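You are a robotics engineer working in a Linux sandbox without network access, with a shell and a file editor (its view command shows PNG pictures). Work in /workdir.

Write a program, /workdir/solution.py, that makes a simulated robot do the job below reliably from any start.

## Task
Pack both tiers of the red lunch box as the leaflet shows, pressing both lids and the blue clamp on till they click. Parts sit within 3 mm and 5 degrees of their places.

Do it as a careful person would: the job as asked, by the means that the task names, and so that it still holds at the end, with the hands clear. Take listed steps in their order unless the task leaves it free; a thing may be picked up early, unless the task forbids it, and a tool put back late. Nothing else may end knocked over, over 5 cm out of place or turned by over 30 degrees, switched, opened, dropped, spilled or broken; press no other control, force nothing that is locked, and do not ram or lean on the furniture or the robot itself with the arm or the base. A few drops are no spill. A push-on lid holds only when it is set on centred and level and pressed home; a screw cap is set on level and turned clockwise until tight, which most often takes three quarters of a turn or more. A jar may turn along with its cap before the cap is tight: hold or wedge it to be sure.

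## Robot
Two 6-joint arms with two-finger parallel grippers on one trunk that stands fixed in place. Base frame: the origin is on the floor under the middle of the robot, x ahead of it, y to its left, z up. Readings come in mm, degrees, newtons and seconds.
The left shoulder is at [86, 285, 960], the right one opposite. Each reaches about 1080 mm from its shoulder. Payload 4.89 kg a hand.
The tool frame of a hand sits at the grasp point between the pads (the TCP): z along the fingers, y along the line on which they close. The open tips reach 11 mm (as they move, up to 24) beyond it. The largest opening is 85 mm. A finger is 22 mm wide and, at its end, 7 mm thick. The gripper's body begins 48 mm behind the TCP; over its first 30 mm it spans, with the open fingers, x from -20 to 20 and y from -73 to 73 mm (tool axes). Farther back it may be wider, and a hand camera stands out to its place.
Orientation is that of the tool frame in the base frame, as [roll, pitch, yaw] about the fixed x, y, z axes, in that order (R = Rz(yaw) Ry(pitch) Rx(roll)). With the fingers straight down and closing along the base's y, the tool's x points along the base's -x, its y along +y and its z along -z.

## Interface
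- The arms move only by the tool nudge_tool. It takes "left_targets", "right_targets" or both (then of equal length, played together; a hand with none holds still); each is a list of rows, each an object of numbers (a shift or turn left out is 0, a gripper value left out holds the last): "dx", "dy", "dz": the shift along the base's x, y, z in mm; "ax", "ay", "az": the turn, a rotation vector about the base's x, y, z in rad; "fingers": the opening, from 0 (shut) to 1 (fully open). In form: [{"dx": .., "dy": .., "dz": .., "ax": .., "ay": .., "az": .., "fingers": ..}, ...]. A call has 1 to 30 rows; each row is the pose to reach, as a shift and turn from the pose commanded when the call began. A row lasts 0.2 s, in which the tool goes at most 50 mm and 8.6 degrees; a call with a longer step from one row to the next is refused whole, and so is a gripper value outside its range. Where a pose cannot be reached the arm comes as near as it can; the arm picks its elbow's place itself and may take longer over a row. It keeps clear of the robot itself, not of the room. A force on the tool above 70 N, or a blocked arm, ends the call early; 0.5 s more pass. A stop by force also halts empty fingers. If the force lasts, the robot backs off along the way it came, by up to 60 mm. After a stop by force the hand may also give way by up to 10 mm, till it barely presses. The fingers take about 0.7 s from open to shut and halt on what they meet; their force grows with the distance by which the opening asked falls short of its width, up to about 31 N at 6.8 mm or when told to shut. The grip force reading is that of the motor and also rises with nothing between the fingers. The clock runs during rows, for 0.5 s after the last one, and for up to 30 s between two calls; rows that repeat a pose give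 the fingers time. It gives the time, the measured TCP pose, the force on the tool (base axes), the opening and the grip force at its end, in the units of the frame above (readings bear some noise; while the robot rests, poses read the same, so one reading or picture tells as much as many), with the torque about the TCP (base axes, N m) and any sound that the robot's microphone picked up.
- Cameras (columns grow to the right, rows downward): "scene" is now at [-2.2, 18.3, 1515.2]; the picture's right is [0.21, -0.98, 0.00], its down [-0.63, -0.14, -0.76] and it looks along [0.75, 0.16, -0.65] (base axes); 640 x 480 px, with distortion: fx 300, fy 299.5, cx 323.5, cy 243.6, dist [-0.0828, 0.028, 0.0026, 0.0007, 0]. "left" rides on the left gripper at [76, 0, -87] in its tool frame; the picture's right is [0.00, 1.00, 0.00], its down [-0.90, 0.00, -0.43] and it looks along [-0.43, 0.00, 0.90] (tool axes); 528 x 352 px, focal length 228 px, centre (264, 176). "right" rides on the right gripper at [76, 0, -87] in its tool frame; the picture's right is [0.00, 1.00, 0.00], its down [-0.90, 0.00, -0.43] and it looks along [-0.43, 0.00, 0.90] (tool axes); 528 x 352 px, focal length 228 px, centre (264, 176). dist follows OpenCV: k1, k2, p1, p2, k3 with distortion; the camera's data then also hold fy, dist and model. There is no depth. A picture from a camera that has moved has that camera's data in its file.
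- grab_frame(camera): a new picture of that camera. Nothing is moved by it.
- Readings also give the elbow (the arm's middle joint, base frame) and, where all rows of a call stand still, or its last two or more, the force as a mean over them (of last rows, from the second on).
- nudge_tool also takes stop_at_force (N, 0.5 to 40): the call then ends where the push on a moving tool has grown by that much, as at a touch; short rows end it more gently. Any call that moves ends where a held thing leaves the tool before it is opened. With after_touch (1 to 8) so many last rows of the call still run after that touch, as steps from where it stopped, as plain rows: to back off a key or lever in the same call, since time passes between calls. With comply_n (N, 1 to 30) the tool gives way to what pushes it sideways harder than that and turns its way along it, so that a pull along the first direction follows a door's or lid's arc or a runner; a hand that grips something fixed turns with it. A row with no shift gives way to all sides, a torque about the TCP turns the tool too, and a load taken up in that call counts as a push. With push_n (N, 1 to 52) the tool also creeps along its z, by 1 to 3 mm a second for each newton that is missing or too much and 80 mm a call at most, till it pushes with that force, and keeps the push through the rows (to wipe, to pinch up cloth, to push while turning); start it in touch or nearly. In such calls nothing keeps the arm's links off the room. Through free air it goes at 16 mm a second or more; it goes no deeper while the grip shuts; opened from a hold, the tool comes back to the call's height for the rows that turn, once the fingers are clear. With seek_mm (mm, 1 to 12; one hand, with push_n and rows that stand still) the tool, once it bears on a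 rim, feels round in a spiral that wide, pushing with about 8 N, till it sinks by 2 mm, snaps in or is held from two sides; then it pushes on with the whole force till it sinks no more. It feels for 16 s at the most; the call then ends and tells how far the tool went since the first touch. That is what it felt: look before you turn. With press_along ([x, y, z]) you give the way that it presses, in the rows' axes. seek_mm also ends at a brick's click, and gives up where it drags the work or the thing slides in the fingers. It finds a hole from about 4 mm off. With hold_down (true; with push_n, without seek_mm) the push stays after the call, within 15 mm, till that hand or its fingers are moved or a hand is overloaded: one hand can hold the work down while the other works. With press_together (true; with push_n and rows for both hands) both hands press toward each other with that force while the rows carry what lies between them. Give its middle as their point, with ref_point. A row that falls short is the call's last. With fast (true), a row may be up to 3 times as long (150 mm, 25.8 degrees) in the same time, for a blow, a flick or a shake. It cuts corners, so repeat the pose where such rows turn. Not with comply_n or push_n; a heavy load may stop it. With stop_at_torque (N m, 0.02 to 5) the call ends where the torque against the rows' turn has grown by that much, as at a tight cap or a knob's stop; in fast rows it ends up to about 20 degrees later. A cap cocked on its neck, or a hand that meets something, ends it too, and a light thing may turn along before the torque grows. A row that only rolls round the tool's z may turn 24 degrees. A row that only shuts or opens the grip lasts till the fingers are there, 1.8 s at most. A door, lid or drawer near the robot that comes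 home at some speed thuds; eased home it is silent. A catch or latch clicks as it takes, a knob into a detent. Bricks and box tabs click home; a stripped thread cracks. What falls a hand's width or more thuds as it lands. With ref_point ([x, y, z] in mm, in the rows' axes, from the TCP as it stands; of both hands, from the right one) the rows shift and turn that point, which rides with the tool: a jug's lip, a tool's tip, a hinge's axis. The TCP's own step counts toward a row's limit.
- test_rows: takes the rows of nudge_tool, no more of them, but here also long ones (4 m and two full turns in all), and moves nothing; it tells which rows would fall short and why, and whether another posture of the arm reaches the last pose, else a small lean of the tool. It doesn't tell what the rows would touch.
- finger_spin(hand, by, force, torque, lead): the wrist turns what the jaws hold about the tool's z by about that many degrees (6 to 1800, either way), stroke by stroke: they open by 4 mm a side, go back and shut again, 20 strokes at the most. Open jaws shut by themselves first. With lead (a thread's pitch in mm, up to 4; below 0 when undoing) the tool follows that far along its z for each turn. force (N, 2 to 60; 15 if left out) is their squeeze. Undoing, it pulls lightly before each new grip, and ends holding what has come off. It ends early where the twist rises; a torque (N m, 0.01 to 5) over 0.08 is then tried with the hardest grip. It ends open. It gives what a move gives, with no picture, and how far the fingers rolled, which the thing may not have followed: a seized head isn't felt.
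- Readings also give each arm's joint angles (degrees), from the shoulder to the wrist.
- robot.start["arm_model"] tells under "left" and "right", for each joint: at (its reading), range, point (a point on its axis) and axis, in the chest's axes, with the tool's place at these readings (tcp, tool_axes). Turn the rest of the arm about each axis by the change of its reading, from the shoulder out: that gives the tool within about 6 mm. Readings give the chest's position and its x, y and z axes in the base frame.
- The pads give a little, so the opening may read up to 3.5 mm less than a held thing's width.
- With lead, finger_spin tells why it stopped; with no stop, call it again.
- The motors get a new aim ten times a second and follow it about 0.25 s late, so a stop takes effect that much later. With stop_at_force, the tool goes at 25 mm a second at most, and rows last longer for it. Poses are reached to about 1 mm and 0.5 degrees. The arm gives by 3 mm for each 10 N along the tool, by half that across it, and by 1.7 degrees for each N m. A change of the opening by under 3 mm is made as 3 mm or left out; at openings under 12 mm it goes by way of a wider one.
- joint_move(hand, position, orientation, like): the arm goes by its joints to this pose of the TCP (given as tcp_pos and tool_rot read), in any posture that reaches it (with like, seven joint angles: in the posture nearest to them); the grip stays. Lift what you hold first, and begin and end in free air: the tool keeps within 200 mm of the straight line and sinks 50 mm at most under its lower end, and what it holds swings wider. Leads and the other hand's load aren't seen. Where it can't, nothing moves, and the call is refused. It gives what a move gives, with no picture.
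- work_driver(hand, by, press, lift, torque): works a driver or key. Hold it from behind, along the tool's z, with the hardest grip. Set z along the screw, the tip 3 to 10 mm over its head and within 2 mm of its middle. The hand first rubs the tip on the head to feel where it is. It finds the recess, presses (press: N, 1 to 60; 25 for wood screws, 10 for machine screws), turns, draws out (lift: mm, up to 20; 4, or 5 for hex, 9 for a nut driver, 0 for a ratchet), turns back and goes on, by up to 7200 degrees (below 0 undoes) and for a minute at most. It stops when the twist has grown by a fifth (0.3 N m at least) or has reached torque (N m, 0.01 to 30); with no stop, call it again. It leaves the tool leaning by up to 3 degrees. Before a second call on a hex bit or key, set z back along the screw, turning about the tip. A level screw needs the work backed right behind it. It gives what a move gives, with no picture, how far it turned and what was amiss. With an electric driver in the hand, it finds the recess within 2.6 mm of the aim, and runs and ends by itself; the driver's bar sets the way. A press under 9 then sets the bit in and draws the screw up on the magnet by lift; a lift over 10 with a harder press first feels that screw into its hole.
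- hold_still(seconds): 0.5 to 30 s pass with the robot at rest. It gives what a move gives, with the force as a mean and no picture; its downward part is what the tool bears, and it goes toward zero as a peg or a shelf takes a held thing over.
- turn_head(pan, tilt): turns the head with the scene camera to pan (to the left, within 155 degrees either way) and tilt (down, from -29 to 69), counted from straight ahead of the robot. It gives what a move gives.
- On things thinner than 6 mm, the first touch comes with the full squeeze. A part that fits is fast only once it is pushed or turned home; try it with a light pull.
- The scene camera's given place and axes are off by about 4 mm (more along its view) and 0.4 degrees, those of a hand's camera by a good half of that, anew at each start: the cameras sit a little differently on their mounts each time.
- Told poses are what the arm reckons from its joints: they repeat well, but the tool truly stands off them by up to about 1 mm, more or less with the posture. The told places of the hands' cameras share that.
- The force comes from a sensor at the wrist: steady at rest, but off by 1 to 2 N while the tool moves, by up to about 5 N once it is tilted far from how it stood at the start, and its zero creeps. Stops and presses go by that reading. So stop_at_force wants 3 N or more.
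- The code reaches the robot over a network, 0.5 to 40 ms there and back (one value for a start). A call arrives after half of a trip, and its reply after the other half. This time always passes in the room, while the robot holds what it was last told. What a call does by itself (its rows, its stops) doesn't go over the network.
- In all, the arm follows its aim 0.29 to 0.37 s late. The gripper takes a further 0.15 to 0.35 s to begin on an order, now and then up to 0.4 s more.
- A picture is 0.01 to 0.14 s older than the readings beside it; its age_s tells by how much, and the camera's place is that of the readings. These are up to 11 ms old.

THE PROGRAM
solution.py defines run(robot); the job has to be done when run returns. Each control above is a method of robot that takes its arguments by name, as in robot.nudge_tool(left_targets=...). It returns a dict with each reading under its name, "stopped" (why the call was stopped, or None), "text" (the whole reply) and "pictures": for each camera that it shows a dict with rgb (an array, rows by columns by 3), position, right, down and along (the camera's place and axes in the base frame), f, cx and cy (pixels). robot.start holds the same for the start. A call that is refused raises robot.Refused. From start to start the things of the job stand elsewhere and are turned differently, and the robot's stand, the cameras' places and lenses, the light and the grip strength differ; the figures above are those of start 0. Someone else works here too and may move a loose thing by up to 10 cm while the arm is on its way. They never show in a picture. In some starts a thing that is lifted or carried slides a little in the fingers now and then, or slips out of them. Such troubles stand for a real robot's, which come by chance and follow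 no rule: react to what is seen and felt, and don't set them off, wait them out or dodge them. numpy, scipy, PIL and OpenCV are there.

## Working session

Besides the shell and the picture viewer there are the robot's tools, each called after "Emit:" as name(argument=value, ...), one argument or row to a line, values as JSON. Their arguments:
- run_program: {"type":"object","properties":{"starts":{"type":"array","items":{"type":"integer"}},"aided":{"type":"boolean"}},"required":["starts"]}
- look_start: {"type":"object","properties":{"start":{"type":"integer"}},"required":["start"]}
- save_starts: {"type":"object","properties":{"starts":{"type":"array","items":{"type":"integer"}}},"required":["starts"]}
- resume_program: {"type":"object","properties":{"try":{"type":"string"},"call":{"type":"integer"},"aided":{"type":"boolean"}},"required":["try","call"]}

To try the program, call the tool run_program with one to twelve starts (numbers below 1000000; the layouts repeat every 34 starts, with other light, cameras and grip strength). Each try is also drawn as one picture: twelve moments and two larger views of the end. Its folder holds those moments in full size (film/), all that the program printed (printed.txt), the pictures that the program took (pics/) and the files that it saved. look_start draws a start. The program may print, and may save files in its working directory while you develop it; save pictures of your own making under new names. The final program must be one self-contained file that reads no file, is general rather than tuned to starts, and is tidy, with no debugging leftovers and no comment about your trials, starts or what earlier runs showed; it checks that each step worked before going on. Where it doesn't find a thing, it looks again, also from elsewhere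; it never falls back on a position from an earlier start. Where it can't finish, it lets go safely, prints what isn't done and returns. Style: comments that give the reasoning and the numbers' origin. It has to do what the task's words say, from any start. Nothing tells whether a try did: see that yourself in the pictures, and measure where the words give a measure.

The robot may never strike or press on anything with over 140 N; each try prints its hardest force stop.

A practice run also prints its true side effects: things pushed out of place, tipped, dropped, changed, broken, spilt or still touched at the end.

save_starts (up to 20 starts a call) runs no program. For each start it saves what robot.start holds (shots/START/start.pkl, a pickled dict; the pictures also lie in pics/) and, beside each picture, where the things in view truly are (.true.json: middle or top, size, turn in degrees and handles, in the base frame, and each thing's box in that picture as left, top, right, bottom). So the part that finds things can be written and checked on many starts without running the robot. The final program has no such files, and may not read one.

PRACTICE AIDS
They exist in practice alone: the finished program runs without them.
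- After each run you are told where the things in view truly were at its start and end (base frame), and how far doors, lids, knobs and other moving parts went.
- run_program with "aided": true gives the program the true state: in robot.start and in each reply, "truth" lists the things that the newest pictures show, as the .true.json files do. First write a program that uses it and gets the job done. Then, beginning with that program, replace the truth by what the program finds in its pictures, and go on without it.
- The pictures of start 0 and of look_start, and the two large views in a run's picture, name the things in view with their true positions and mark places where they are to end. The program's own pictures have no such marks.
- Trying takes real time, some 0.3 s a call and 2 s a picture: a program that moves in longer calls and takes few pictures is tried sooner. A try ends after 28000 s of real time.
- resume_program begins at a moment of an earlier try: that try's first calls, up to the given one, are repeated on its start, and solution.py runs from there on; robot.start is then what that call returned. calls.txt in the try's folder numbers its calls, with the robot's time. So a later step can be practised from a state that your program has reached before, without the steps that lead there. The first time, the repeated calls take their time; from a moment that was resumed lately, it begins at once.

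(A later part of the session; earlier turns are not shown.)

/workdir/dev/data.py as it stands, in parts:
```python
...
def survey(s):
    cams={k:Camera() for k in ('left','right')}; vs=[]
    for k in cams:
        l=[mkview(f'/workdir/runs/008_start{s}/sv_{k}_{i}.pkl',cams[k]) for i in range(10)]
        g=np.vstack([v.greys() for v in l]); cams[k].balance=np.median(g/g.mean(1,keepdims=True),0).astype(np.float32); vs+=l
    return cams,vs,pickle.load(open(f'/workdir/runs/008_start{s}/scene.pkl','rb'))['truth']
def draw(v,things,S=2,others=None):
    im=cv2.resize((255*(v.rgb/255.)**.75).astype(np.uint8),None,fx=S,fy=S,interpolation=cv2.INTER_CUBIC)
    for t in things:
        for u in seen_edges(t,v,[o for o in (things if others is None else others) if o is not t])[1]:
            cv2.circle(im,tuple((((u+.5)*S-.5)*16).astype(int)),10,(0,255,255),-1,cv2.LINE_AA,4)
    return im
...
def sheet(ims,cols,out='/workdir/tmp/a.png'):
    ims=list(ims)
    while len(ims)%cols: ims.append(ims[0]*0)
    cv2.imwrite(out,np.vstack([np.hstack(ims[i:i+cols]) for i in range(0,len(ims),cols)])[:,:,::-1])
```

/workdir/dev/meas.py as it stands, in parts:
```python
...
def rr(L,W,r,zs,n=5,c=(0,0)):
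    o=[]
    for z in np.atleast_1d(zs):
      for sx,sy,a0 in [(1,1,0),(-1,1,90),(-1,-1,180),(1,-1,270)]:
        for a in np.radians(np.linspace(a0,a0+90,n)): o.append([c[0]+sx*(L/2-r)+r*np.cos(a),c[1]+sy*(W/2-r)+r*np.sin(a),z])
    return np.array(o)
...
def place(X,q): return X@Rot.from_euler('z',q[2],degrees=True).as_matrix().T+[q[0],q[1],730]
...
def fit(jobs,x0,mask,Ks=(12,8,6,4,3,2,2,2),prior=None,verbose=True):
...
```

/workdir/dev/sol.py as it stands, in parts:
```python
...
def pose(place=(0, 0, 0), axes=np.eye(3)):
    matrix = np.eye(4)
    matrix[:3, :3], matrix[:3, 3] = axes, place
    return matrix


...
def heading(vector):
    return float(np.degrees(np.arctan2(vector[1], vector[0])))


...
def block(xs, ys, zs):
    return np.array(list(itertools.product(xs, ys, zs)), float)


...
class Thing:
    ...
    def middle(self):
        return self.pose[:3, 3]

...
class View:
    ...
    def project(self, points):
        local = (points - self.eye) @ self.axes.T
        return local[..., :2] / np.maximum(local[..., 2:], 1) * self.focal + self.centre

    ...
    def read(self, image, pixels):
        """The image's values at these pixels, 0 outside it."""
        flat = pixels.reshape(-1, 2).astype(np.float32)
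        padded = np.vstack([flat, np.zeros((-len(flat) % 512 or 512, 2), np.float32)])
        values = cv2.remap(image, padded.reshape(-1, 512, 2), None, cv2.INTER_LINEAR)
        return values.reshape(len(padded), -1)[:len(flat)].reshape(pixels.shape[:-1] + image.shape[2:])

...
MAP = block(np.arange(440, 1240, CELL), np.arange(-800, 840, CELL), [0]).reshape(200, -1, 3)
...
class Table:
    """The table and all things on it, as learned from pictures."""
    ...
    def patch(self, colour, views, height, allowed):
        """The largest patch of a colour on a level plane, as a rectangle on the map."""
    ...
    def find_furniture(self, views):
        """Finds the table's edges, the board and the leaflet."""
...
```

```bash
cd /workdir && cat src/d_table.py dev/data.py dev/t2.py
```

```text
# -------------------------------------------------------- what is on the table

TABLE_GUESS = 730.0     # aims the first pictures; the height is then felt with a finger
CELL = 4.0              # of the maps of the table
MAP = block(np.arange(440, 1240, CELL), np.arange(-800, 840, CELL), [0]).reshape(200, -1, 3)
STOCK = ((BOX, 1), (LID, 1), (TIER, 1), (INNER_LID, 1), (CLAMP, 1), (DIVIDER, 1), (SALAD, 1), (STEW, 1),
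         (OMELETTE, 2), (TOAST, 2), (ROLL, 3), (TOMATO, 2), (SAUSAGE, 2), (BROCCOLI, 2))
FOUND = 0.3             # the least support of a thing that is really there


def orientations(shape, fallen):
    """The ways in which such a part may lie, coarsely; symmetric ones only once."""
    if shape in (TOMATO, BROCCOLI):
        return [np.eye(3)]
    if shape.form == 'round':
        return [np.eye(3)] + [turn(Z * a) @ turn(X * b) for a in range(0, 360, 20) for b in (15, 30, 50, 99)]
    if shape.form == 'long':
        rolls = [0] if shape is SAUSAGE else range(0, 180, 15)
        leans = [turn(Y * b) @ turn(X * c) for b in (-30, -15, 0, 15, 30) for c in rolls] + [turn(Y * 90)]
        return [turn(Z * a) @ lean for a in range(0, 180, 12) for lean in leans]
    leans = [np.eye(3)]
    if fallen:
        leans += [turn(axis * b) for axis in (X, Y) for b in (-25, -12, 12, 25)]
        leans += [turn(X * b) for b in (-90, 90, 180)]
    return [turn(Z * a) @ lean for a in range(0, 180, 6) for lean in leans]


def mismatch(shape, a, b):
    """The angle between two orientations, leaving aside what looks the same."""
    if shape.form == 'round':
        return angle(a[:3, 2], b[:3, 2])
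    if shape is SAUSAGE:
        return 90 - abs(90 - angle(a[:3, 0], b[:3, 0]))
    agreement = (a[:3, :3] * b[:3, :3]).sum(0)
    flips = np.array([(1, 1, 1), (-1, -1, 1), (1, -1, -1), (-1, 1, -1)])[:4 if shape.form == 'long' else 2]
    return float(np.degrees(np.arccos(np.clip(((flips @ agreement).max() - 1) / 2, -1, 1))))


def squared(axes):
    """The nearest orientation with one of the part's own axes upright."""
    k = np.argmax(np.abs(axes[2]))
    return turn_onto(axes[:, k] * np.sign(axes[2, k]), Z) @ axes


class Table:
    """The table and all things on it, as learned from pictures."""

    def __init__(self):
        self.height = TABLE_GUESS
        self.inside = None      # map: distance from the table's edge
        self.board = None
        self.things = []

    def of(self, shape):
        return [thing for thing in self.things if thing.shape is shape]

    def without(self, *things):
        return [thing for thing in self.things if thing not in things]

    def ground(self, points):
        """The height of the table or the board under the points."""
        return self.height + 2 * BOARD.half[2] * (self.board.covers(points) if self.board else 0 * points[..., 0])

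    def floor_under(self, thing):
        """The highest level surface under a thing's middle."""
        levels = [float(self.ground(thing.middle))]
        for shape, floor in FLOORS.items():
            for other in self.of(shape):
                level = other.middle[2] - shape.half[2] + floor
                if other is not thing and other.covers(thing.middle) and level < thing.middle[2]:
                    levels.append(level)
        return max(levels)

    # ---- searching

    @staticmethod
    def evidence(view, shape, others):
        """Per pixel, how much it looks like the shape and whether it counts at all:
        known things of a similar colour say nothing about what is behind them."""
        value = view.colour(shape.colour)
        alike = {shape.colour}.union(*[group for group in LOOK_ALIKES if shape.colour in group])
        label = np.zeros_like(value)
        for other in sorted(others, key=lambda thing: thing.corners()[:, 2].min()):
            known = other.shape is LEAFLET or other.shape.colour in alike or shape is BOARD
            for points in other.shape.outline:
                view.paint(label, moved(other.pose, points), 2 if known else int(other.shape is BOARD))
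        label = cv2.dilate(label, disc(3))
        if shape is TOAST:
            value = np.where(label == 1, np.maximum(view.colour('crust'), value // 4), value)
        weight = view.free * (label < 2)
        return np.dstack([value / np.float32(255) * weight, weight]).astype(np.float32)

    @staticmethod
    def votes(points, views, images):
        """The share of views in which each point has the colour; near views count more."""
        total = 0
        for view, image in zip(views, images):
            nearness = 300 ** 2 / ((points - view.eye) ** 2).sum(-1, keepdims=True)
            total = total + view.read(image, view.project(points)) * nearness
        return total[..., 0] / (total[..., 1] + 0.15)

    def candidates(self, shape, views, images, near, radius, level=None):
        """Spots on the table where there is a patch of the shape's colour and size."""
        allowed = (self.inside > 0) & (np.linalg.norm(MAP[..., :2] - near[:2], axis=2) < radius + shape.radius)
        points = MAP[allowed]
        points[:, 2] = (self.ground(points) if level is None else level) + shape.half[2] * 1.2
        votes = np.zeros(allowed.shape)
        votes[allowed] = self.votes(points, views, images)
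        if shape is TOAST:
            votes = np.maximum(votes - 0.25 * self.board.covers(MAP, 12), 0)
        votes = ndimage.gaussian_filter(votes, 0.5 * np.sqrt(shape.half[0] * shape.half[1]) / CELL)
        peaks = (votes == ndimage.maximum_filter(votes, int(1.6 * shape.half[:2].mean() / CELL) | 1))
        peaks &= (votes > max(0.02, 0.3 * votes.max())) & allowed
        spots = MAP[peaks][np.argsort(-votes[peaks])]
        spots[:, 2] = (self.ground(spots) if level is None else level) + shape.half[2]
        return spots

    def rough_poses(self, shape, views, images, spot, fallen):
        """The poses near a spot that best keep the shape within its colour in all views."""
        cell = float(np.clip(shape.radius / 22, 1.5, 4))
        span = np.array([1.3 * shape.radius + 12] * 2 + [shape.radius + 12 if fallen else shape.half[2] + 16])
        count = (2 * span / cell).astype(int)
        grid = self.votes(np.indices(count).transpose(1, 2, 3, 0) * cell + spot - span, views, images)
        axes = np.array(orientations(shape, fallen))
        points = shape.sparse[:60 if len(axes) > 400 else 150, :3] @ axes.transpose(0, 2, 1)
        places = np.tile(spot, (len(axes), 1))
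        steps = block((-1, 0, 1), (-1, 0, 1), (-1, 0, 1) if fallen else (0,))
        for stride in (4, 2, 1, 1):
            trials = places[:, None] + steps * stride * cell
            cloud = trials[:, :, None] + points[:, None]
            sunk = (self.ground(cloud) - cloud[..., 2]).max(-1)
            lift = np.maximum(sunk, 0) if fallen else sunk
            cloud[..., 2] += lift[..., None]
            trials[..., 2] += lift
            index = np.clip(((cloud - spot + span) / cell + 0.5).astype(int), 0, count - 1)
            merit = grid[index[..., 0], index[..., 1], index[..., 2]].mean(-1)
            places, merit = trials[np.arange(len(axes)), merit.argmax(1)], merit.max(1)
            keep = np.argsort(-merit)[:max(60, len(axes) // 2)]
            axes, points, places = axes[keep], points[keep], places[keep]
        poses = []
        for candidate in map(pose, places, axes):
            if len(poses) < 6 and all(mismatch(shape, candidate, other) > 20 for other in poses):
                poses.append(candidate)
        return poses

    def settled(self, thing):
        """The nearest pose in which the thing lies flat on what is under it."""
        axes = np.eye(3) if thing.shape.form == 'round' else squared(thing.pose[:3, :3])
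        depth = (thing.shape.corners @ axes[2]).min()
        return pose(np.r_[thing.middle[:2], self.floor_under(thing) - depth], axes)

    def refine(self, thing, views, others, starts):
        """Fits the thing from each of the poses and keeps the best.  Lying flat is
        likelier than leaning, and can be measured better, so it gets a bonus."""
        results = []

        def attempt(start, prior, reaches):
            thing.pose = start
            fit([thing], views, [prior], others, reaches)
            sunk = (self.ground(thing.cloud()) - thing.cloud()[:, 2]).max()
            score = support(thing, views, others)
            merit = score * (1.08 if prior is RESTING else 1) / (1 + max(sunk - 1.5, 0) / 8)
            results.append((merit, score, thing.pose))

        for start in starts:
            attempt(start, leeway(6, 12), (6, 4, 3, 2, 1.5))
        thing.pose = max(results, key=lambda result: result[0])[2]
        flat = self.settled(thing)
        for roll in (0, 90) if thing.shape in (ROLL, OMELETTE, TOAST) else (0,):
            thing.pose = flat @ pose(axes=turn(X * roll))
            attempt(self.settled(thing), RESTING, (5, 3, 2, 1.5))
        _, thing.score, thing.pose = max(results, key=lambda result: result[0])

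    def search(self, shape, views, others, count=1, near=np.zeros(3), radius=1e4, fallen=False, level=None):
        """Up to `count` things of this shape within a radius, the surest first."""
        images = [self.evidence(view, shape, others) for view in views]
        found = []
        for spot in self.candidates(shape, views, images, near, radius, level)[:count + 2]:
            best = sorted((k for k, view in enumerate(views) if view.read(view.free, view.project(spot)) > 0),
                          key=lambda k: length(views[k].eye - spot))[:6]
            if not best:
                continue
            close = [views[k] for k in best]
            starts = self.rough_poses(shape, close, [images[k] for k in best], spot, fallen or shape.form != 'flat')
            thing = Thing(shape, starts[0])
            self.refine(thing, close, others, starts)
            found.append(thing)
            if sum(thing.score > 0.6 for thing in found) >= count:
                break
        kept = []
        for thing in sorted(found, key=lambda thing: -thing.score):
            if thing.score > FOUND and all(length(thing.middle - other.middle) > 1.5 * shape.half.min() + 3
                                           for other in kept + others if other.shape.form == shape.form):
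                kept.append(thing)
        return kept[:count]

    # ---- the first survey

    def patch(self, colour, views, height, allowed):
        """The largest patch of a colour on a level plane, as a rectangle on the map."""
        images = [np.dstack([view.colour(colour) / 255 * view.free, view.free]).astype(np.float32) for view in views]
        mask = (self.votes(MAP + Z * height, views, images) > 0.55) & allowed
        labels, count = ndimage.label(ndimage.binary_opening(mask, iterations=3))
        if not count:
            raise Trouble(f'nothing of the colour "{colour}" is in view')
        return labels == 1 + np.argmax(np.bincount(labels.ravel())[1:])

    def find_furniture(self, views):
        """Finds the table's edges, the board and the leaflet."""
        top = np.zeros(MAP.shape[:2], np.uint8)
        bare = np.argwhere(self.patch('table', views, self.height, True))
        cv2.fillConvexPoly(top, cv2.convexHull(bare[:, ::-1].astype(np.int32)), 1)
        self.inside = ndimage.distance_transform_edt(np.pad(top, 1))[1:-1, 1:-1] * CELL

        wood = MAP[self.patch('wood', views, self.height + 12, self.inside > 8)]
        middle, _, yaw = cv2.minAreaRect(wood[:, :2].astype(np.float32))
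        self.board = self.best_resting(BOARD, views, [pose((*middle, self.height + 6), turn(Z * (yaw + a)))
                                                      for a in (0, 90)])

        # The leaflet stands at the back and faces the robot: try all places there.
        white = [np.dstack([(view.colour('white') / 255 - view.colour('table') / 255) * view.free, view.free])
                 .astype(np.float32) for view in views]
        sheet = block(np.arange(-200, 201, 25), [0], (-142, -120, -90)) @ turn(X * 30)
        starts = [pose((x, y, self.height + LEAFLET.half[2]), turn(Z * (yaw - 90)))
                  for x in range(980, 1200, 8) for y in range(-300, 301, 12) for yaw in (-8, -4, 0, 4, 8)]
        merit = self.votes(np.array([moved(start, sheet) for start in starts]), views, white).mean(1)
        self.things = [self.board, self.best_resting(LEAFLET, views, [starts[np.argmax(merit)]])]

    @staticmethod
    def best_resting(shape, views, starts):
        things = [Thing(shape, start) for start in starts]
        for thing in things:
            fit([thing], views, [RESTING], reaches=(12, 8, 5, 3, 2))
            thing.score = support(thing, views, [])
        return max(things, key=lambda thing: thing.score)

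    def find_stock(self, views):
        """Looks for all parts that are still missing; returns the names of those not found."""
        missing = []
        for shape, count in STOCK:
            for fallen in (False, True) if shape.form == 'flat' else (True,):
                if len(self.of(shape)) < count:
                    self.things += self.search(shape, views, self.things, count - len(self.of(shape)), fallen=fallen)
            missing += [shape.name] * (count - len(self.of(shape)))
        return missing

    def calibrate(self, views, cameras):
        """Finds the cameras' mounting errors from all things in all views together."""
        things = [thing for thing in self.things if thing.shape is not LEAFLET]
        priors = []
        for thing in things:
            flat = self.settled(thing)
            resting = mismatch(thing.shape, flat, thing.pose) < 0.5
            thing.pose = flat if resting else thing.pose
            priors.append(RESTING if resting else leeway(4, 6))
        fit(things, views, priors, self.of(LEAFLET), (4, 3, 2, 1.5), cameras)


# The heights of the floors over the bottoms of these parts.
FLOORS = {BOX: 4.0, INNER_LID: 2.5, TIER: 9.5}
import sys,pickle,glob,time,cv2,numpy as np
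import os
src=''.join(open(f).read() for f in sorted(glob.glob('/workdir/src/*.py')))
open('/workdir/dev/sol.py','w').write(src)
from sol import *
import sol
def mkview(f,cam):
    p=pickle.load(open(f,'rb')); v=View(p,cam,pose(p['tcp'],p['R']),p['w']); v.name=os.path.basename(f)[:-4]; return v
def survey(s):
    cams={k:Camera() for k in ('left','right')}; vs=[]
    for k in cams:
        l=[mkview(f'/workdir/runs/008_start{s}/sv_{k}_{i}.pkl',cams[k]) for i in range(10)]
        g=np.vstack([v.greys() for v in l]); cams[k].balance=np.median(g/g.mean(1,keepdims=True),0).astype(np.float32); vs+=l
    return cams,vs,pickle.load(open(f'/workdir/runs/008_start{s}/scene.pkl','rb'))['truth']
def draw(v,things,S=2,others=None):
    im=cv2.resize((255*(v.rgb/255.)**.75).astype(np.uint8),None,fx=S,fy=S,interpolation=cv2.INTER_CUBIC)
    for t in things:
        for u in seen_edges(t,v,[o for o in (things if others is None else others) if o is not t])[1]:
            cv2.circle(im,tuple((((u+.5)*S-.5)*16).astype(int)),10,(0,255,255),-1,cv2.LINE_AA,4)
    return im
def crop(v,t,things,size=200,margin=1.25):
    c=v.project(t.middle); h=t.shape.radius*margin*v.focal/((t.middle-v.eye)@v.axes[2])+3; S=size/2/h
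    A=np.array([[S,0,size/2-c[0]*S],[0,S,size/2-c[1]*S]]); im=cv2.warpAffine((255*(v.rgb/255.)**.75).astype(np.uint8),A,(size,size),flags=cv2.INTER_CUBIC)
    for u in seen_edges(t,v,[o for o in things if o is not t])[1]: cv2.circle(im,tuple(((u*S+A[:,2])*16).astype(int)),10,(0,255,255),-1,cv2.LINE_AA,4)
    return im
def sheet(ims,cols,out='/workdir/tmp/a.png'):
    ims=list(ims)
    while len(ims)%cols: ims.append(ims[0]*0)
    cv2.imwrite(out,np.vstack([np.hstack(ims[i:i+cols]) for i in range(0,len(ims),cols)])[:,:,::-1])
from data import *
NAME={'lunch box':BOX,'box divider':DIVIDER,'side dish tier':TIER,'rice roll':ROLL,'sesame toast finger':TOAST,'salad cup':SALAD,'stew cup':STEW,'omelette slice':OMELETTE,'small sausage':SAUSAGE,'cherry tomato':TOMATO,'broccoli floret':BROCCOLI}
def report(W,T):
    o=[]
    for t in T:
        sh=NAME[t['name']]; c=W.of(sh)
        if not c: o.append(t['name']+' NONE'); continue
        b=min(c,key=lambda k:length(k.middle-t['centre'])); d=b.middle-t['centre']
        y=t['yaw']+(90 if sh in(ROLL,TOAST,DIVIDER) else 0); dy=(heading(b.pose[:3,0])-y+90)%180-90 if sh.form!='round' else 0
        tl=min(b.tilt,180-b.tilt); tt=min(t['tilt'],180-t['tilt'])
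        bad=length(d)>3 or (abs(dy)>4 and tt in(0,90)) or (abs(tl-tt)>8 and sh not in(SAUSAGE,TOMATO))
        if bad: o.append(f"{sh.name} d{d.round(1)} yaw{dy:.0f} tilt{tl:.0f}/{tt} s{b.score:.2f}")
    return o
if __name__=='__main__':
  for s in map(int,sys.argv[1:]):
    t0=time.time(); cams,vs,T=survey(s); W=Table(); W.find_furniture(vs); t1=time.time()
    W.calibrate(vs,list(cams.values()))
    miss=W.find_stock(vs); t2=time.time(); W.calibrate(vs,list(cams.values()))
    print(s,'t',round(t1-t0),round(t2-t1),round(time.time()-t2),'missing',miss,'leaf',W.things[1].middle.round(),round(heading(W.things[1].pose[:3,0])),[c.error.round(1).tolist() for c in cams.values()])
    print('  scores',' '.join(f'{t.shape.name[:3]}{t.score:.2f}'.replace('0.','') for t in W.things)); print('  ',report(W,T))
    pickle.dump(([(t.shape.name,t.pose) for t in W.things],[c.error for c in cams.values()],W.inside),open(f'/workdir/tmp/w{s}.pkl','wb'))
  sheet([draw(vs[i],W.things,1.6) for i in (1,3,13,14)],2)
```

```bash
cd /workdir/dev && cat > t3.py <<'E'
from data import *
s=int(sys.argv[1]); cams,vs,T=survey(s); W=Table(); W.find_furniture(vs)
top=W.patch('wood', vs, W.height + 12, W.inside > 8)
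print(cv2.minAreaRect(MAP[top][:,:2].astype(np.float32)))
# ortho image
def ortho(z,res=1.5):
    g=block(np.arange(500,1150,res),np.arange(-750,780,res),[z]).reshape(len(np.arange(500,1150,res)),-1,3)
    best=np.full(g.shape[:2],1e9); im=np.zeros(g.shape,np.uint8)
    for v in vs:
        u=v.project(g); ok=v.read(v.free,u)>0; d=np.linalg.norm(g-v.eye,axis=2); m=ok&(d<best); best[m]=d[m]; im[m]=v.read(v.rgb,u)[m]
    return im[::-1,::-1]
im=ortho(742)
cv2.imwrite('/workdir/tmp/a.png',im[:,:,::-1])
E
python t3.py 38; cat ../tmp/tab.py | head -30; cat explib.py
```

```text
((765.9459838867188, -211.6757049560547), (362.3921203613281, 353.36456298828125), 88.15238952636719)
import json, collections
allr=collections.defaultdict(list)
for s in range(34):
    seen={}
    for c in ['scene','left','right']:
        for t in json.load(open(f'shots/{s}/pics/000_{c}.true.json'))['things']:
            seen[(t['name'],tuple(t.get('centre',t.get('top',[]))))]=t
    for k,t in seen.items(): allr[k[0]].append((s,t))
for n,l in allr.items():
    print('==',n,len(l),set(tuple(t['size']) for s,t in l), set(k for s,t in l for k in t))
    print('; '.join(f"{s}:{[int(v) for v in t['centre']]} y{int(t['yaw'])} t{t['tilt']}".replace(', ',',') for s,t in l))
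import numpy as np, cv2, pickle, time
from scipy.spatial.transform import Rotation as Rot
CAM_P=np.array([76,0,-87.]); 
def rpy(a): return Rot.from_euler('xyz',a,degrees=True).as_matrix()
def down(yaw):
    # tool x points along heading yaw (deg), z down
    return rpy([180,0,yaw])
class Arm:
    def __init__(s,robot,side):
        s.r=robot; s.side=side; s.take(robot.start); s.P=s.p.copy(); s.R=s.Rm.copy()
    def take(s,rep):
        s.rep=rep; s.p=np.array(rep[s.side+'_tcp_pos'],float); s.Rm=rpy(rep[s.side+'_tool_rot'])
        s.F=np.array(rep[s.side+'_contact_force']); s.w=rep[s.side+'_width']; s.g=rep[s.side+'_grasp_force']
    def rows(s,P,R,step=45,ang=8,fingers=None):
        d=P-s.P; rv=Rot.from_matrix(R@s.R.T).as_rotvec()
        n=int(max(1,np.ceil(np.linalg.norm(d)/step),np.ceil(np.degrees(np.linalg.norm(rv))/ang)))
        out=[]
        for i in range(1,n+1):
            a=d*i/n; b=rv*i/n
            row=dict(dx=a[0],dy=a[1],dz=a[2],ax=b[0],ay=b[1],az=b[2])
            if fingers is not None: row['fingers']=fingers
            out.append({k:float(v) for k,v in row.items()})
        return out
    def go(s,P=None,R=None,step=45,ang=8,fingers=None,hold=0,**kw):
        P=s.P if P is None else np.array(P,float); R=s.R if R is None else R
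        rows=s.rows(P,R,step,ang,fingers)
        if len(rows)+hold>30:
            rv=Rot.from_matrix(R@s.R.T).as_rotvec()
            s.go((P+s.P)/2,Rot.from_rotvec(rv/2).as_matrix()@s.R,step,ang,fingers,**kw)
            return s.go(P,R,step,ang,fingers,hold,**kw)
        rows+= [rows[-1]]*hold
        rep=s.r.nudge_tool(**{s.side+'_targets':rows},**kw); s.take(rep)
        err=np.linalg.norm(s.p-P)
        if rep['stopped'] or err>3:
            print('  go',s.side,'stopped',rep['stopped'],'err',(s.p-P).round(1)); s.P=s.p.copy(); s.R=s.Rm.copy()
        else: s.P=P.copy(); s.R=R.copy()
        return rep
    def pic(s,name=None):
        rep=s.r.grab_frame(camera=s.side); p=rep['pictures'][s.side]
        if name:
            q=dict(p); q['tcp']=s.p; q['R']=s.Rm; q['truth']=rep.get('truth'); q['w']=s.w
            pickle.dump(q,open(name+'.pkl','wb'))
        return p
def ik(side,P,R):
    s=1 if side=='left' else -1
    base=np.array([60,420.*s,960]); z=R[:,2]
    W=P-242*z-base; r=np.hypot(W[0],W[1])
    psi=np.arctan2(W[1],W[0])+s*np.arcsin(134/r)
    u=np.array([np.cos(psi),np.sin(psi),0]); n=np.array([-np.sin(psi),np.cos(psi),0])
    d5=np.cross(z,n); d5/=np.linalg.norm(d5)
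    J=W-100*d5; a,h=J@u,J[2]; D=np.hypot(a,h)
    x0=-d5; y0=np.cross(z,x0)
    q7=-s*np.degrees(np.arctan2(R[:,0]@y0,R[:,0]@x0))
    return dict(D=D,psi=np.degrees(psi),q7=q7,J4=J+base,W=W+base,q6=np.degrees(np.arccos(z@n)))
def look_pose(side,T,dist,head,pitch):
    # camera axis has heading `head`, and is `pitch` deg off vertical
    R=Rot.from_euler('z',head,degrees=True).as_matrix()@Rot.from_euler('y',-(pitch-25.5),degrees=True).as_matrix()@down(180)
    al=R@np.array([-0.4305,0,0.9026])
    return np.array(T,float)-al*dist-R@CAM_P,R
def okpose(side,P,R):
    k=ik(side,P,R); return k['D']<810 and abs(k['q7'])<168 and k['J4'][2]>880
def safe_go(A,P,R,zs=930):
    # up, across (rolling the way the wrist allows), down
    def lim(P,R):
        P=P.copy()
        while ik(A.side,P,R)['D']>805: P[0]-=5
        return P
    A.go(lim(np.array([A.P[0],A.P[1],max(zs,A.P[2])]),A.R))
    q0=ik(A.side,A.P,A.R)['q7']; q1=ik(A.side,P,R)['q7']
    P1=lim(np.array([P[0],P[1],max(zs,P[2])]),R)
    if abs(q0-q1)>120:
        sg=1 if A.side=='left' else -1
        Rm=A.R@Rot.from_euler('z',-sg*(q1-q0)/2,degrees=True).as_matrix()
        A.go(lim((A.P+P1)/2,Rm),Rm)
    A.go(P1,R); return A.go(P,R,hold=1,step=35)
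def tip(w): return np.sqrt(57.5**2-(w/2-5.7)**2)-33
def best_down(side,P,yaw):
    c=[down(yaw),down(yaw+180)]
    return min(c,key=lambda R:abs(ik(side,np.array(P,float),R)['q7']))
def fing(A,w,hold=2):
    r=A.go(fingers=float(np.clip(w/85,0,1)),hold=hold); return r
```

View /workdir/tmp/a.png

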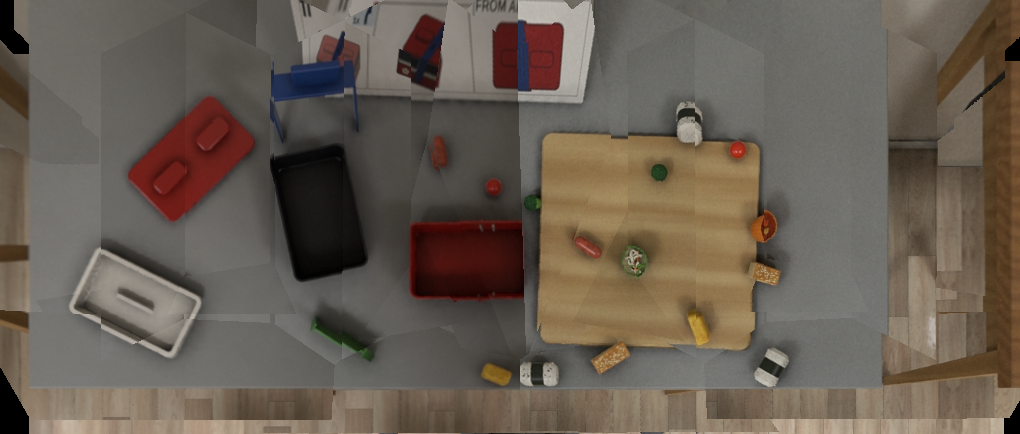

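```bash
cd /workdir/dev && cat meas.py m3.py | head -120; cat > t3.py <<'E'
from data import *
ims=[]
for s in map(int,sys.argv[1:]):
    cams,vs,T=survey(s); W=Table(); W.find_furniture(vs)
    print(s,W.board.middle.round(1),round(heading(W.board.pose[:3,0]),1),W.board.score)
    ims+=[draw(vs[i],W.things,1) for i in (14,15,12)]
sheet(ims,3)
E
python t3.py 38 39 40
```

```text
# development only: parametric multi-view fit to measure the parts
import numpy as np, cv2, pickle, glob
from scipy.spatial.transform import Rotation as Rot
from scipy.optimize import least_squares
def rr(L,W,r,zs,n=5,c=(0,0)):
    o=[]
    for z in np.atleast_1d(zs):
      for sx,sy,a0 in [(1,1,0),(-1,1,90),(-1,-1,180),(1,-1,270)]:
        for a in np.radians(np.linspace(a0,a0+90,n)): o.append([c[0]+sx*(L/2-r)+r*np.cos(a),c[1]+sy*(W/2-r)+r*np.sin(a),z])
    return np.array(o)
def bx(x0,x1,y0,y1,z0,z1): return np.array([[x,y,z] for x in (x0,x1) for y in (y0,y1) for z in (z0,z1)],float)
def cam(p,e):
    M=np.array([p['right'],p['down'],p['along']]); 
    return Rot.from_rotvec(e[:3]/200).as_matrix()@M, np.array(p['position'])+M.T@e[3:6]
def proj(p,e,X):
    M,o=cam(p,e); Y=(X-o)@M.T; f=p['f']*(1+(e[6]/200 if len(e)>6 else 0))
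    return Y[:,:2]/Y[:,2:]*f+[p['cx']-.5,p['cy']-.5]
def place(X,q): return X@Rot.from_euler('z',q[2],degrees=True).as_matrix().T+[q[0],q[1],730]
def fmask(ps):
    g=np.percentile(np.array([p['rgb'].mean(2) for p in ps]),85,axis=0)
    return cv2.erode((g>105).astype(np.uint8),np.ones((7,7)))
def sil(p,e,pieces,mask):
    # samples as (piece, i, j, t), normals
    uvs=[proj(p,e,X) for X in pieces]; hs=[cv2.convexHull(u.astype(np.float32),returnPoints=False)[:,0] for u in uvs]
    S=[];N=[];U=[]; off=np.cumsum([0]+[len(X) for X in pieces])
    for k,(u,h) in enumerate(zip(uvs,hs)):
        c=u[h].mean(0)
        for i,j in zip(h,np.roll(h,-1)):
            d=u[j]-u[i]; l=np.linalg.norm(d)
            if l<1.5: continue
            n=np.array([d[1],-d[0]])/l
            if n@(u[i]-c)<0: n=-n
            m=max(1,int(l/3))
            for t in (np.arange(m)+.5)/m:
                q=u[i]+t*d
                if not(5<q[0]<522 and 5<q[1]<346) or not mask[int(q[1]),int(q[0])]: continue
                if any(kk!=k and cv2.pointPolygonTest(uvs[kk][hs[kk]].astype(np.float32),tuple(q+n*2),True)>-1 for kk in range(len(pieces))): continue
                S.append((off[k]+i,off[k]+j,t));N.append(n);U.append(q)
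    return np.array(S),np.array(N),np.array(U)
def edge(p,U,N,K,wl):
    t=np.arange(-K-1,K+1.01,.5); im=p['rgb'].astype(np.float32); T=N[:,::-1]*[1,-1]
    C=0
    for s in (-1,0,1):
        Q=(U[:,None]+t[None,:,None]*N[:,None]+s*T[:,None]).astype(np.float32)
        C=C+cv2.remap(im,Q[...,0],Q[...,1],cv2.INTER_LINEAR)/3
    D=C[:,2:]-C[:,:-2]; t=t[1:-1]
    G=np.sqrt(wl*D.mean(2)**2+(D[...,0]-D[...,1])**2+(D[...,:2].mean(2)-D[...,2])**2)
    i=np.argmax((G*np.exp(-.5*(t/K)**2))[:,1:-1],1)+1; r=np.arange(len(U)); a,b,c=G[r,i-1],G[r,i],G[r,i+1]
    ok=(b>=a)&(b>=c)&(b>6)
    return t[i]+.25*(a-c)/np.minimum(a-2*b+c,-1e-6)*ok,ok
def fit(jobs,x0,mask,Ks=(12,8,6,4,3,2,2,2),prior=None,verbose=True):
    # jobs: (pic, fn(x)->pieces in world, wl); x is a dict
    keys=[k for k in x0 if not k.startswith('_')]; x=dict(x0)
    E=lambda x:np.array([x[f'e{i}'] for i in range(7)])
    for K in Ks:
        obs=[]
        for p,fn,wl in jobs:
            S,N,U=sil(p,E(x),fn(x),mask)
            if len(S)==0: continue
            d,ok=edge(p,U,N,K,wl); obs.append((p,fn,S[ok],N[ok],(U+N*d[:,None])[ok]))
        def res(v):
            y=dict(x); y.update(zip(keys,v)); o=[]; cache={}
            for p,fn,S,N,U in obs:
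                if fn not in cache: cache[fn]=np.vstack(fn(y))
                V=cache[fn]; X=V[S[:,0].astype(int)]*(1-S[:,2:])+V[S[:,1].astype(int)]*S[:,2:]
                o.append(((proj(p,E(y),X)-U)*N).sum(1))
            return np.concatenate(o+[(v-np.array([x0[k] for k in keys]))*np.array([(prior or {}).get(k,.05) for k in keys])])
        r=least_squares(res,[x[k] for k in keys],loss='cauchy',f_scale=K/6,max_nfev=12); x.update(zip(keys,r.x))
    if verbose: print('n',len(r.fun),'mad',np.median(abs(r.fun)).round(3),' '.join(f'{k}={x[k]:.2f}' for k in keys))
    return x
def draw(p,e,pieces,S=3,loops=()):
    im=cv2.resize((255*(p['rgb']/255.)**.75).astype(np.uint8),None,fx=S,fy=S,interpolation=cv2.INTER_CUBIC); allu=[]
    for X in list(pieces)+list(loops):
        u=(proj(p,e,X)+.5)*S-.5; allu.append(u)
        h=cv2.convexHull((u*16).astype(np.int32)); cv2.polylines(im,[h],True,(0,255,255),1,cv2.LINE_AA,4)
    return im,np.vstack(allu)
def sheet(items,out,cols=3,size=520):
    ims=[]
    for im,u in items:
        c=(u.min(0)+u.max(0))/2; h=(u.max(0)-u.min(0)).max()/2+20
        A=np.array([[size/2/h,0,size/2-c[0]*size/2/h],[0,size/2/h,size/2-c[1]*size/2/h]]); ims.append(cv2.warpAffine(im,A,(size,size),flags=cv2.INTER_AREA))
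    while len(ims)%cols: ims.append(ims[0]*0)
    cv2.imwrite(out,np.vstack([np.hstack(ims[i:i+cols]) for i in range(0,len(ims),cols)])[:,:,::-1])
from meas import *
d='../runs/006_start28/'
G={n:[pickle.load(open(f,'rb')) for f in sorted(glob.glob(d+n+'_*.pkl'))] for n in ['stew','roll']}
ps=G['stew']+G['roll']
mask=np.ones((352,528),np.uint8); cv2.fillPoly(mask,[np.array([[0,280],[85,270],[160,205],[186,205],[192,250],[160,320],[165,352],[0,352]]),np.array([[528,280],[443,270],[368,205],[342,205],[336,250],[368,320],[363,352],[528,352]])],0); mask[322:]=0
def at(X,x,n,z): return X@Rot.from_euler('z',x[n+'a'],degrees=True).as_matrix().T+[x[n+'x'],x[n+'y'],z]
def rev(prof,n=20):
    t=np.linspace(0,2*np.pi,n,endpoint=False); return np.array([[r*np.cos(a),r*np.sin(a),z] for r,z in prof for a in t])
def roll(x):
    a=rr(x['rH'],x['rW'],x['rr'],[-x['rL']/2+x['rc'],x['rL']/2-x['rc']],4); b=rr(x['rH']-2*x['rd'],x['rW']-2*x['rd'],x['rr']-x['rd']*.7,[-x['rL']/2,x['rL']/2],4)
    return np.vstack([a,b])[:,::-1]+[0,0,15]
def rbox(L,W,H,r):
    D=np.array([[np.cos(a)*np.cos(b),np.sin(a)*np.cos(b),np.sin(b)] for a in np.radians([0,45,90]) for b in np.radians([0,45])]+[[0,0,1]])
    return np.vstack([(np.array([L/2-r,W/2-r,H/2-r])+r*D)*[i,j,k] for i in(-1,1) for j in(-1,1) for k in(-1,1)])+[0,0,H/2]
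def saus(x):
    L,R,c=x['sL']/2,x['sR'],x['sc']; return rev([(R*np.cos(a)+1e-3,s*(L-c+c*np.sin(a))) for s in(-1,1) for a in np.radians([0,25,50,72,88])],10)[:,::-1]+[0,0,x['sz']]
def ell(R,H,zc): return rev([(R*np.cos(a),zc+H/2*np.sin(a)) for a in np.radians(np.arange(-80,81,16))])
x=dict(e0=0,e1=0,e2=0,e3=0,e4=0,e5=0,e6=0,cx=679,cy=-342,_ca=0,cR=22.5,cr=17,cH=27,
 t1x=756,t1y=-389,_t1a=0,t2x=904,t2y=-222,_t2a=0,tR=12,tH=22,tz=11,
 b1x=592,b1y=-345,_b1a=0,bR=12,bH=20,bz=15,
 f1x=853,f1y=-395,f1a=171,f2x=773,f2y=-113,f2a=17,fL=52,fW=23,fH=20,
 o1x=835,o1y=-319,o1a=-16,o2x=720,o2y=-39,o2a=-174,oL=40,oW=20,oH=24,or_=4,
 s1x=784,s1y=-214,s1a=-112,s2x=603,s2y=-49,s2a=95,sL=44,sR=9.5,sc=9,sz=9,
 r1x=699,r1y=-105,r1a=174,r2x=895,r2y=-53,r2a=8,r3x=954,r3y=-113,r3a=-12,rL=52,rW=32,rH=30,rr=11,rc=5,rd=4)
for n in ('c','t1','t2','b1'): x[n+'a']=x.pop('_'+n+'a')
F=dict(c=lambda x:[at(rev([(x['cr'],0),(x['cR'],x['cH'])],24),x,'c',742)],b1=lambda x:[at(ell(x['bR'],x['bH'],x['bz']),x,'b1',730)])
for n,z in (('t1',730),('t2',742)): F[n]=lambda x,n=n,z=z:[at(ell(x['tR'],x['tH'],x['tz']),x,n,z)]
for n,z in (('f1',730),('f2',742)): F[n]=lambda x,n=n,z=z:[at(bx(-x['fL']/2,x['fL']/2,-x['fW']/2,x['fW']/2,0,x['fH']),x,n,z)]
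for n,z in (('o1',742),('o2',742)): F[n]=lambda x,n=n,z=z:[at(rbox(x['oL'],x['oW'],x['oH'],x['or_']),x,n,z)]
for n,z in (('s1',742),('s2',730)): F[n]=lambda x,n=n,z=z:[at(saus(x),x,n,z)]
for n,z in (('r1',742),('r2',742),('r3',730)): F[n]=lambda x,n=n,z=z:[at(roll(x),x,n,z)]
J=[]
for n,f in F.items():
    c=f(x)[0].mean(0)
    for p in ps:
        u=proj(p,np.zeros(7),c[None])[0]
        if np.linalg.norm(c-p['position'])<300 and (c-p['position'])@np.array(p['along'])>50 and 10<u[0]<520 and 10<u[1]<340 and mask[int(u[1]),int(u[0])]: J.append((p,f,.5,n))
38 [ 780.9 -200.5  736. ] 178.3 0.33907294109005803
39 [ 760.4 -139.8  736. ] 89.8 0.4442689043287749
40 [ 776.  -242.3  736. ] 90.2 0.34139453446747975
```

View /workdir/tmp/a.png

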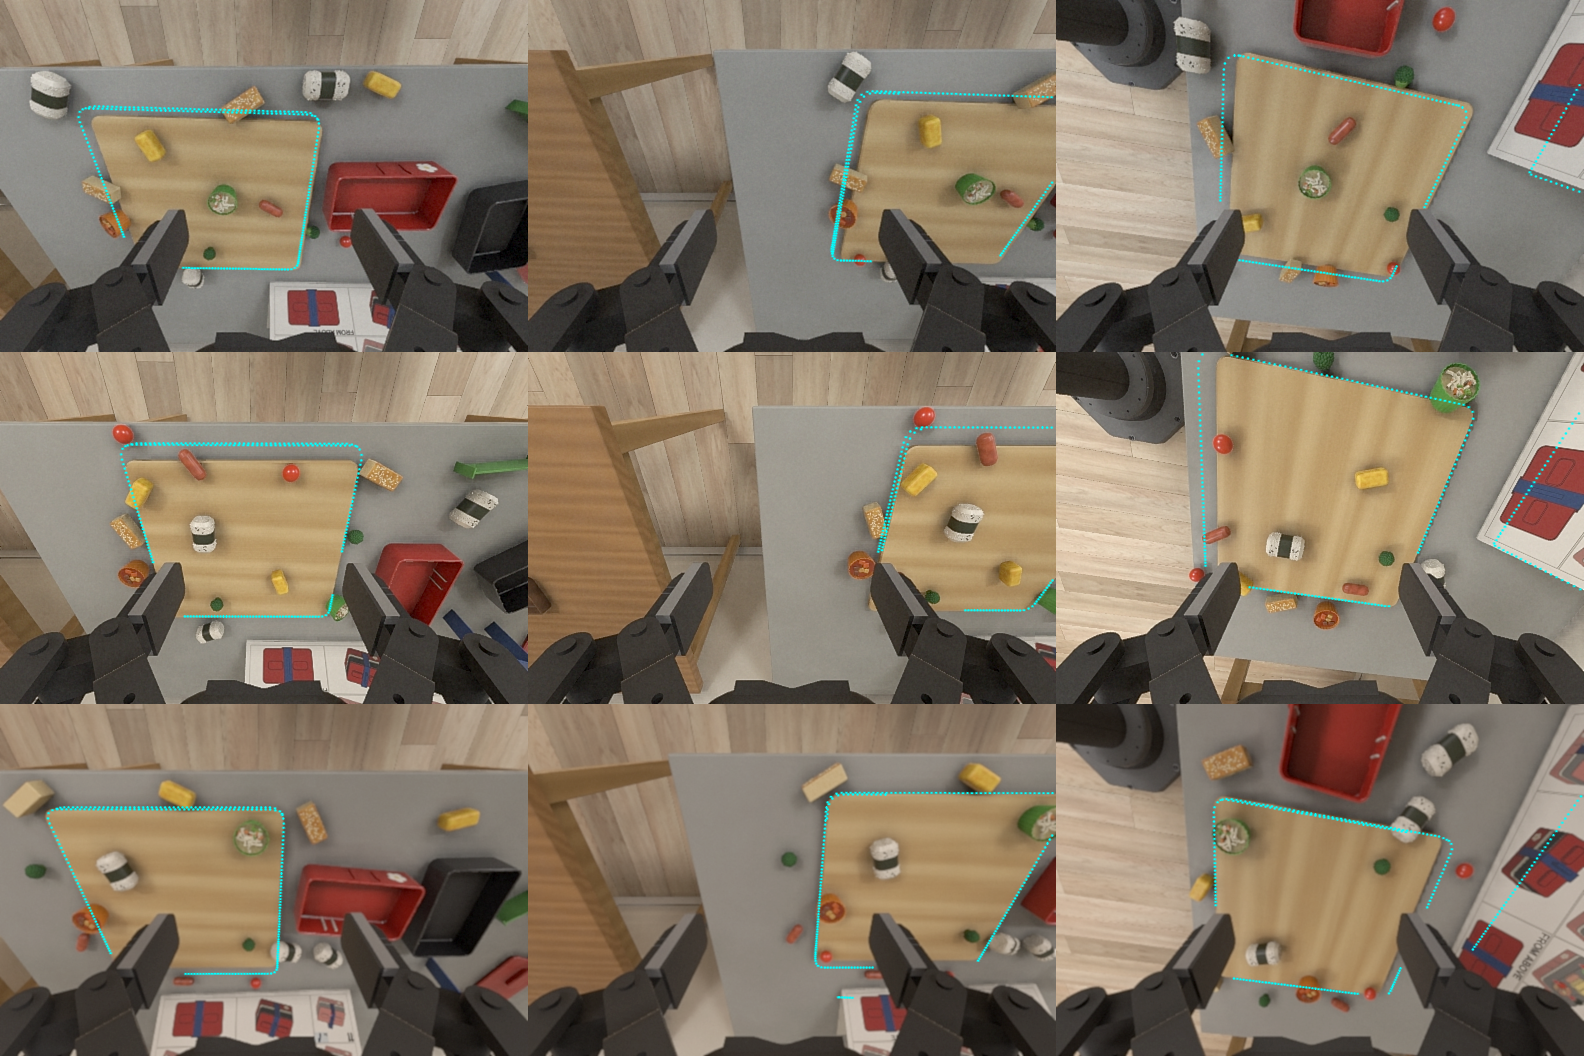

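```bash
cd /workdir/dev && cat > t3.py <<'E'
from data import *
import meas
for s in map(int,sys.argv[1:]):
    cams,vs,T=survey(s); W=Table(); W.find_furniture(vs)
    b=W.board
    x=dict(e0=0,e1=0,e2=0,e3=0,e4=0,e5=0,e6=0,x=b.middle[0],y=b.middle[1],a=heading(b.pose[:3,0]),L=315,W=320,r=12,H=12)
    f=lambda x:[meas.place(meas.rr(x['L'],x['W'],x['r'],[0,x['H']]),(x['x'],x['y'],x['a']))]
    J=[(v.picture,f,.2) for v in vs[10:]]
    pr={f'e{i}':2 for i in range(7)}; pr['H']=5
    print(s,end=' '); meas.fit(J,x,vs[10].free,Ks=(20,16,12,8,6,4,3,2,2),prior=pr)
E
python t3.py 34 35 36 37 38 39 40 41 42 43 44 45
```

```text
34 n 1160 mad 0.106 e0=0.96 e1=-0.69 e2=-0.54 e3=0.74 e4=-3.78 e5=6.69 e6=0.05 x=796.10 y=-58.49 a=8.80 L=309.82 W=319.61 r=14.73 H=1.34
35 n 1299 mad 0.101 e0=-0.51 e1=1.08 e2=0.57 e3=0.49 e4=-4.47 e5=6.86 e6=-1.30 x=771.11 y=-138.97 a=90.02 L=320.10 W=309.95 r=14.60 H=1.11
36 n 949 mad 0.124 e0=-1.29 e1=0.78 e2=0.16 e3=0.22 e4=-2.98 e5=17.77 e6=-3.73 x=764.85 y=-77.32 a=88.78 L=321.32 W=310.75 r=15.87 H=1.11
37 n 1348 mad 0.132 e0=-1.25 e1=0.11 e2=0.14 e3=2.36 e4=-4.36 e5=13.59 e6=-0.02 x=759.80 y=-289.06 a=91.84 L=319.61 W=309.12 r=14.26 H=3.50
38 n 1195 mad 0.142 e0=-0.84 e1=0.70 e2=-0.55 e3=-1.63 e4=-1.28 e5=15.28 e6=-2.19 x=788.54 y=-193.55 a=178.11 L=309.05 W=319.76 r=14.56 H=1.86
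39 n 1221 mad 0.195 e0=-2.21 e1=-0.15 e2=0.39 e3=0.14 e4=-2.01 e5=17.41 e6=-4.51 x=770.05 y=-139.68 a=89.94 L=319.37 W=308.83 r=14.45 H=1.17
40 n 1251 mad 0.09 e0=0.56 e1=0.24 e2=-0.44 e3=2.71 e4=-2.43 e5=10.24 e6=0.03 x=769.34 y=-241.18 a=90.00 L=319.77 W=309.55 r=14.42 H=3.59
41 n 1281 mad 0.162 e0=-0.79 e1=0.21 e2=0.32 e3=0.51 e4=-3.14 e5=12.95 e6=-1.02 x=770.58 y=-189.44 a=89.97 L=319.45 W=308.82 r=14.39 H=3.26
42 n 1090 mad 0.124 e0=-0.75 e1=0.09 e2=-0.53 e3=0.53 e4=-2.63 e5=6.78 e6=-0.10 x=795.04 y=-94.79 a=88.75 L=320.06 W=309.77 r=14.79 H=1.47
43 n 1323 mad 0.137 e0=-0.88 e1=0.72 e2=0.09 e3=2.35 e4=-1.48 e5=13.10 e6=-2.71 x=769.54 y=-191.16 a=89.93 L=320.32 W=309.85 r=15.22 H=0.71
44 n 1189 mad 0.121 e0=0.97 e1=1.11 e2=-0.09 e3=-1.13 e4=-6.50 e5=11.41 e6=-0.14 x=743.90 y=-72.46 a=88.93 L=319.29 W=309.21 r=14.67 H=1.35
45 n 1307 mad 0.118 e0=-1.75 e1=0.55 e2=-0.82 e3=0.14 e4=-1.09 e5=18.84 e6=-4.05 x=769.94 y=-141.36 a=89.87 L=319.35 W=308.98 r=14.64 H=2.15
```

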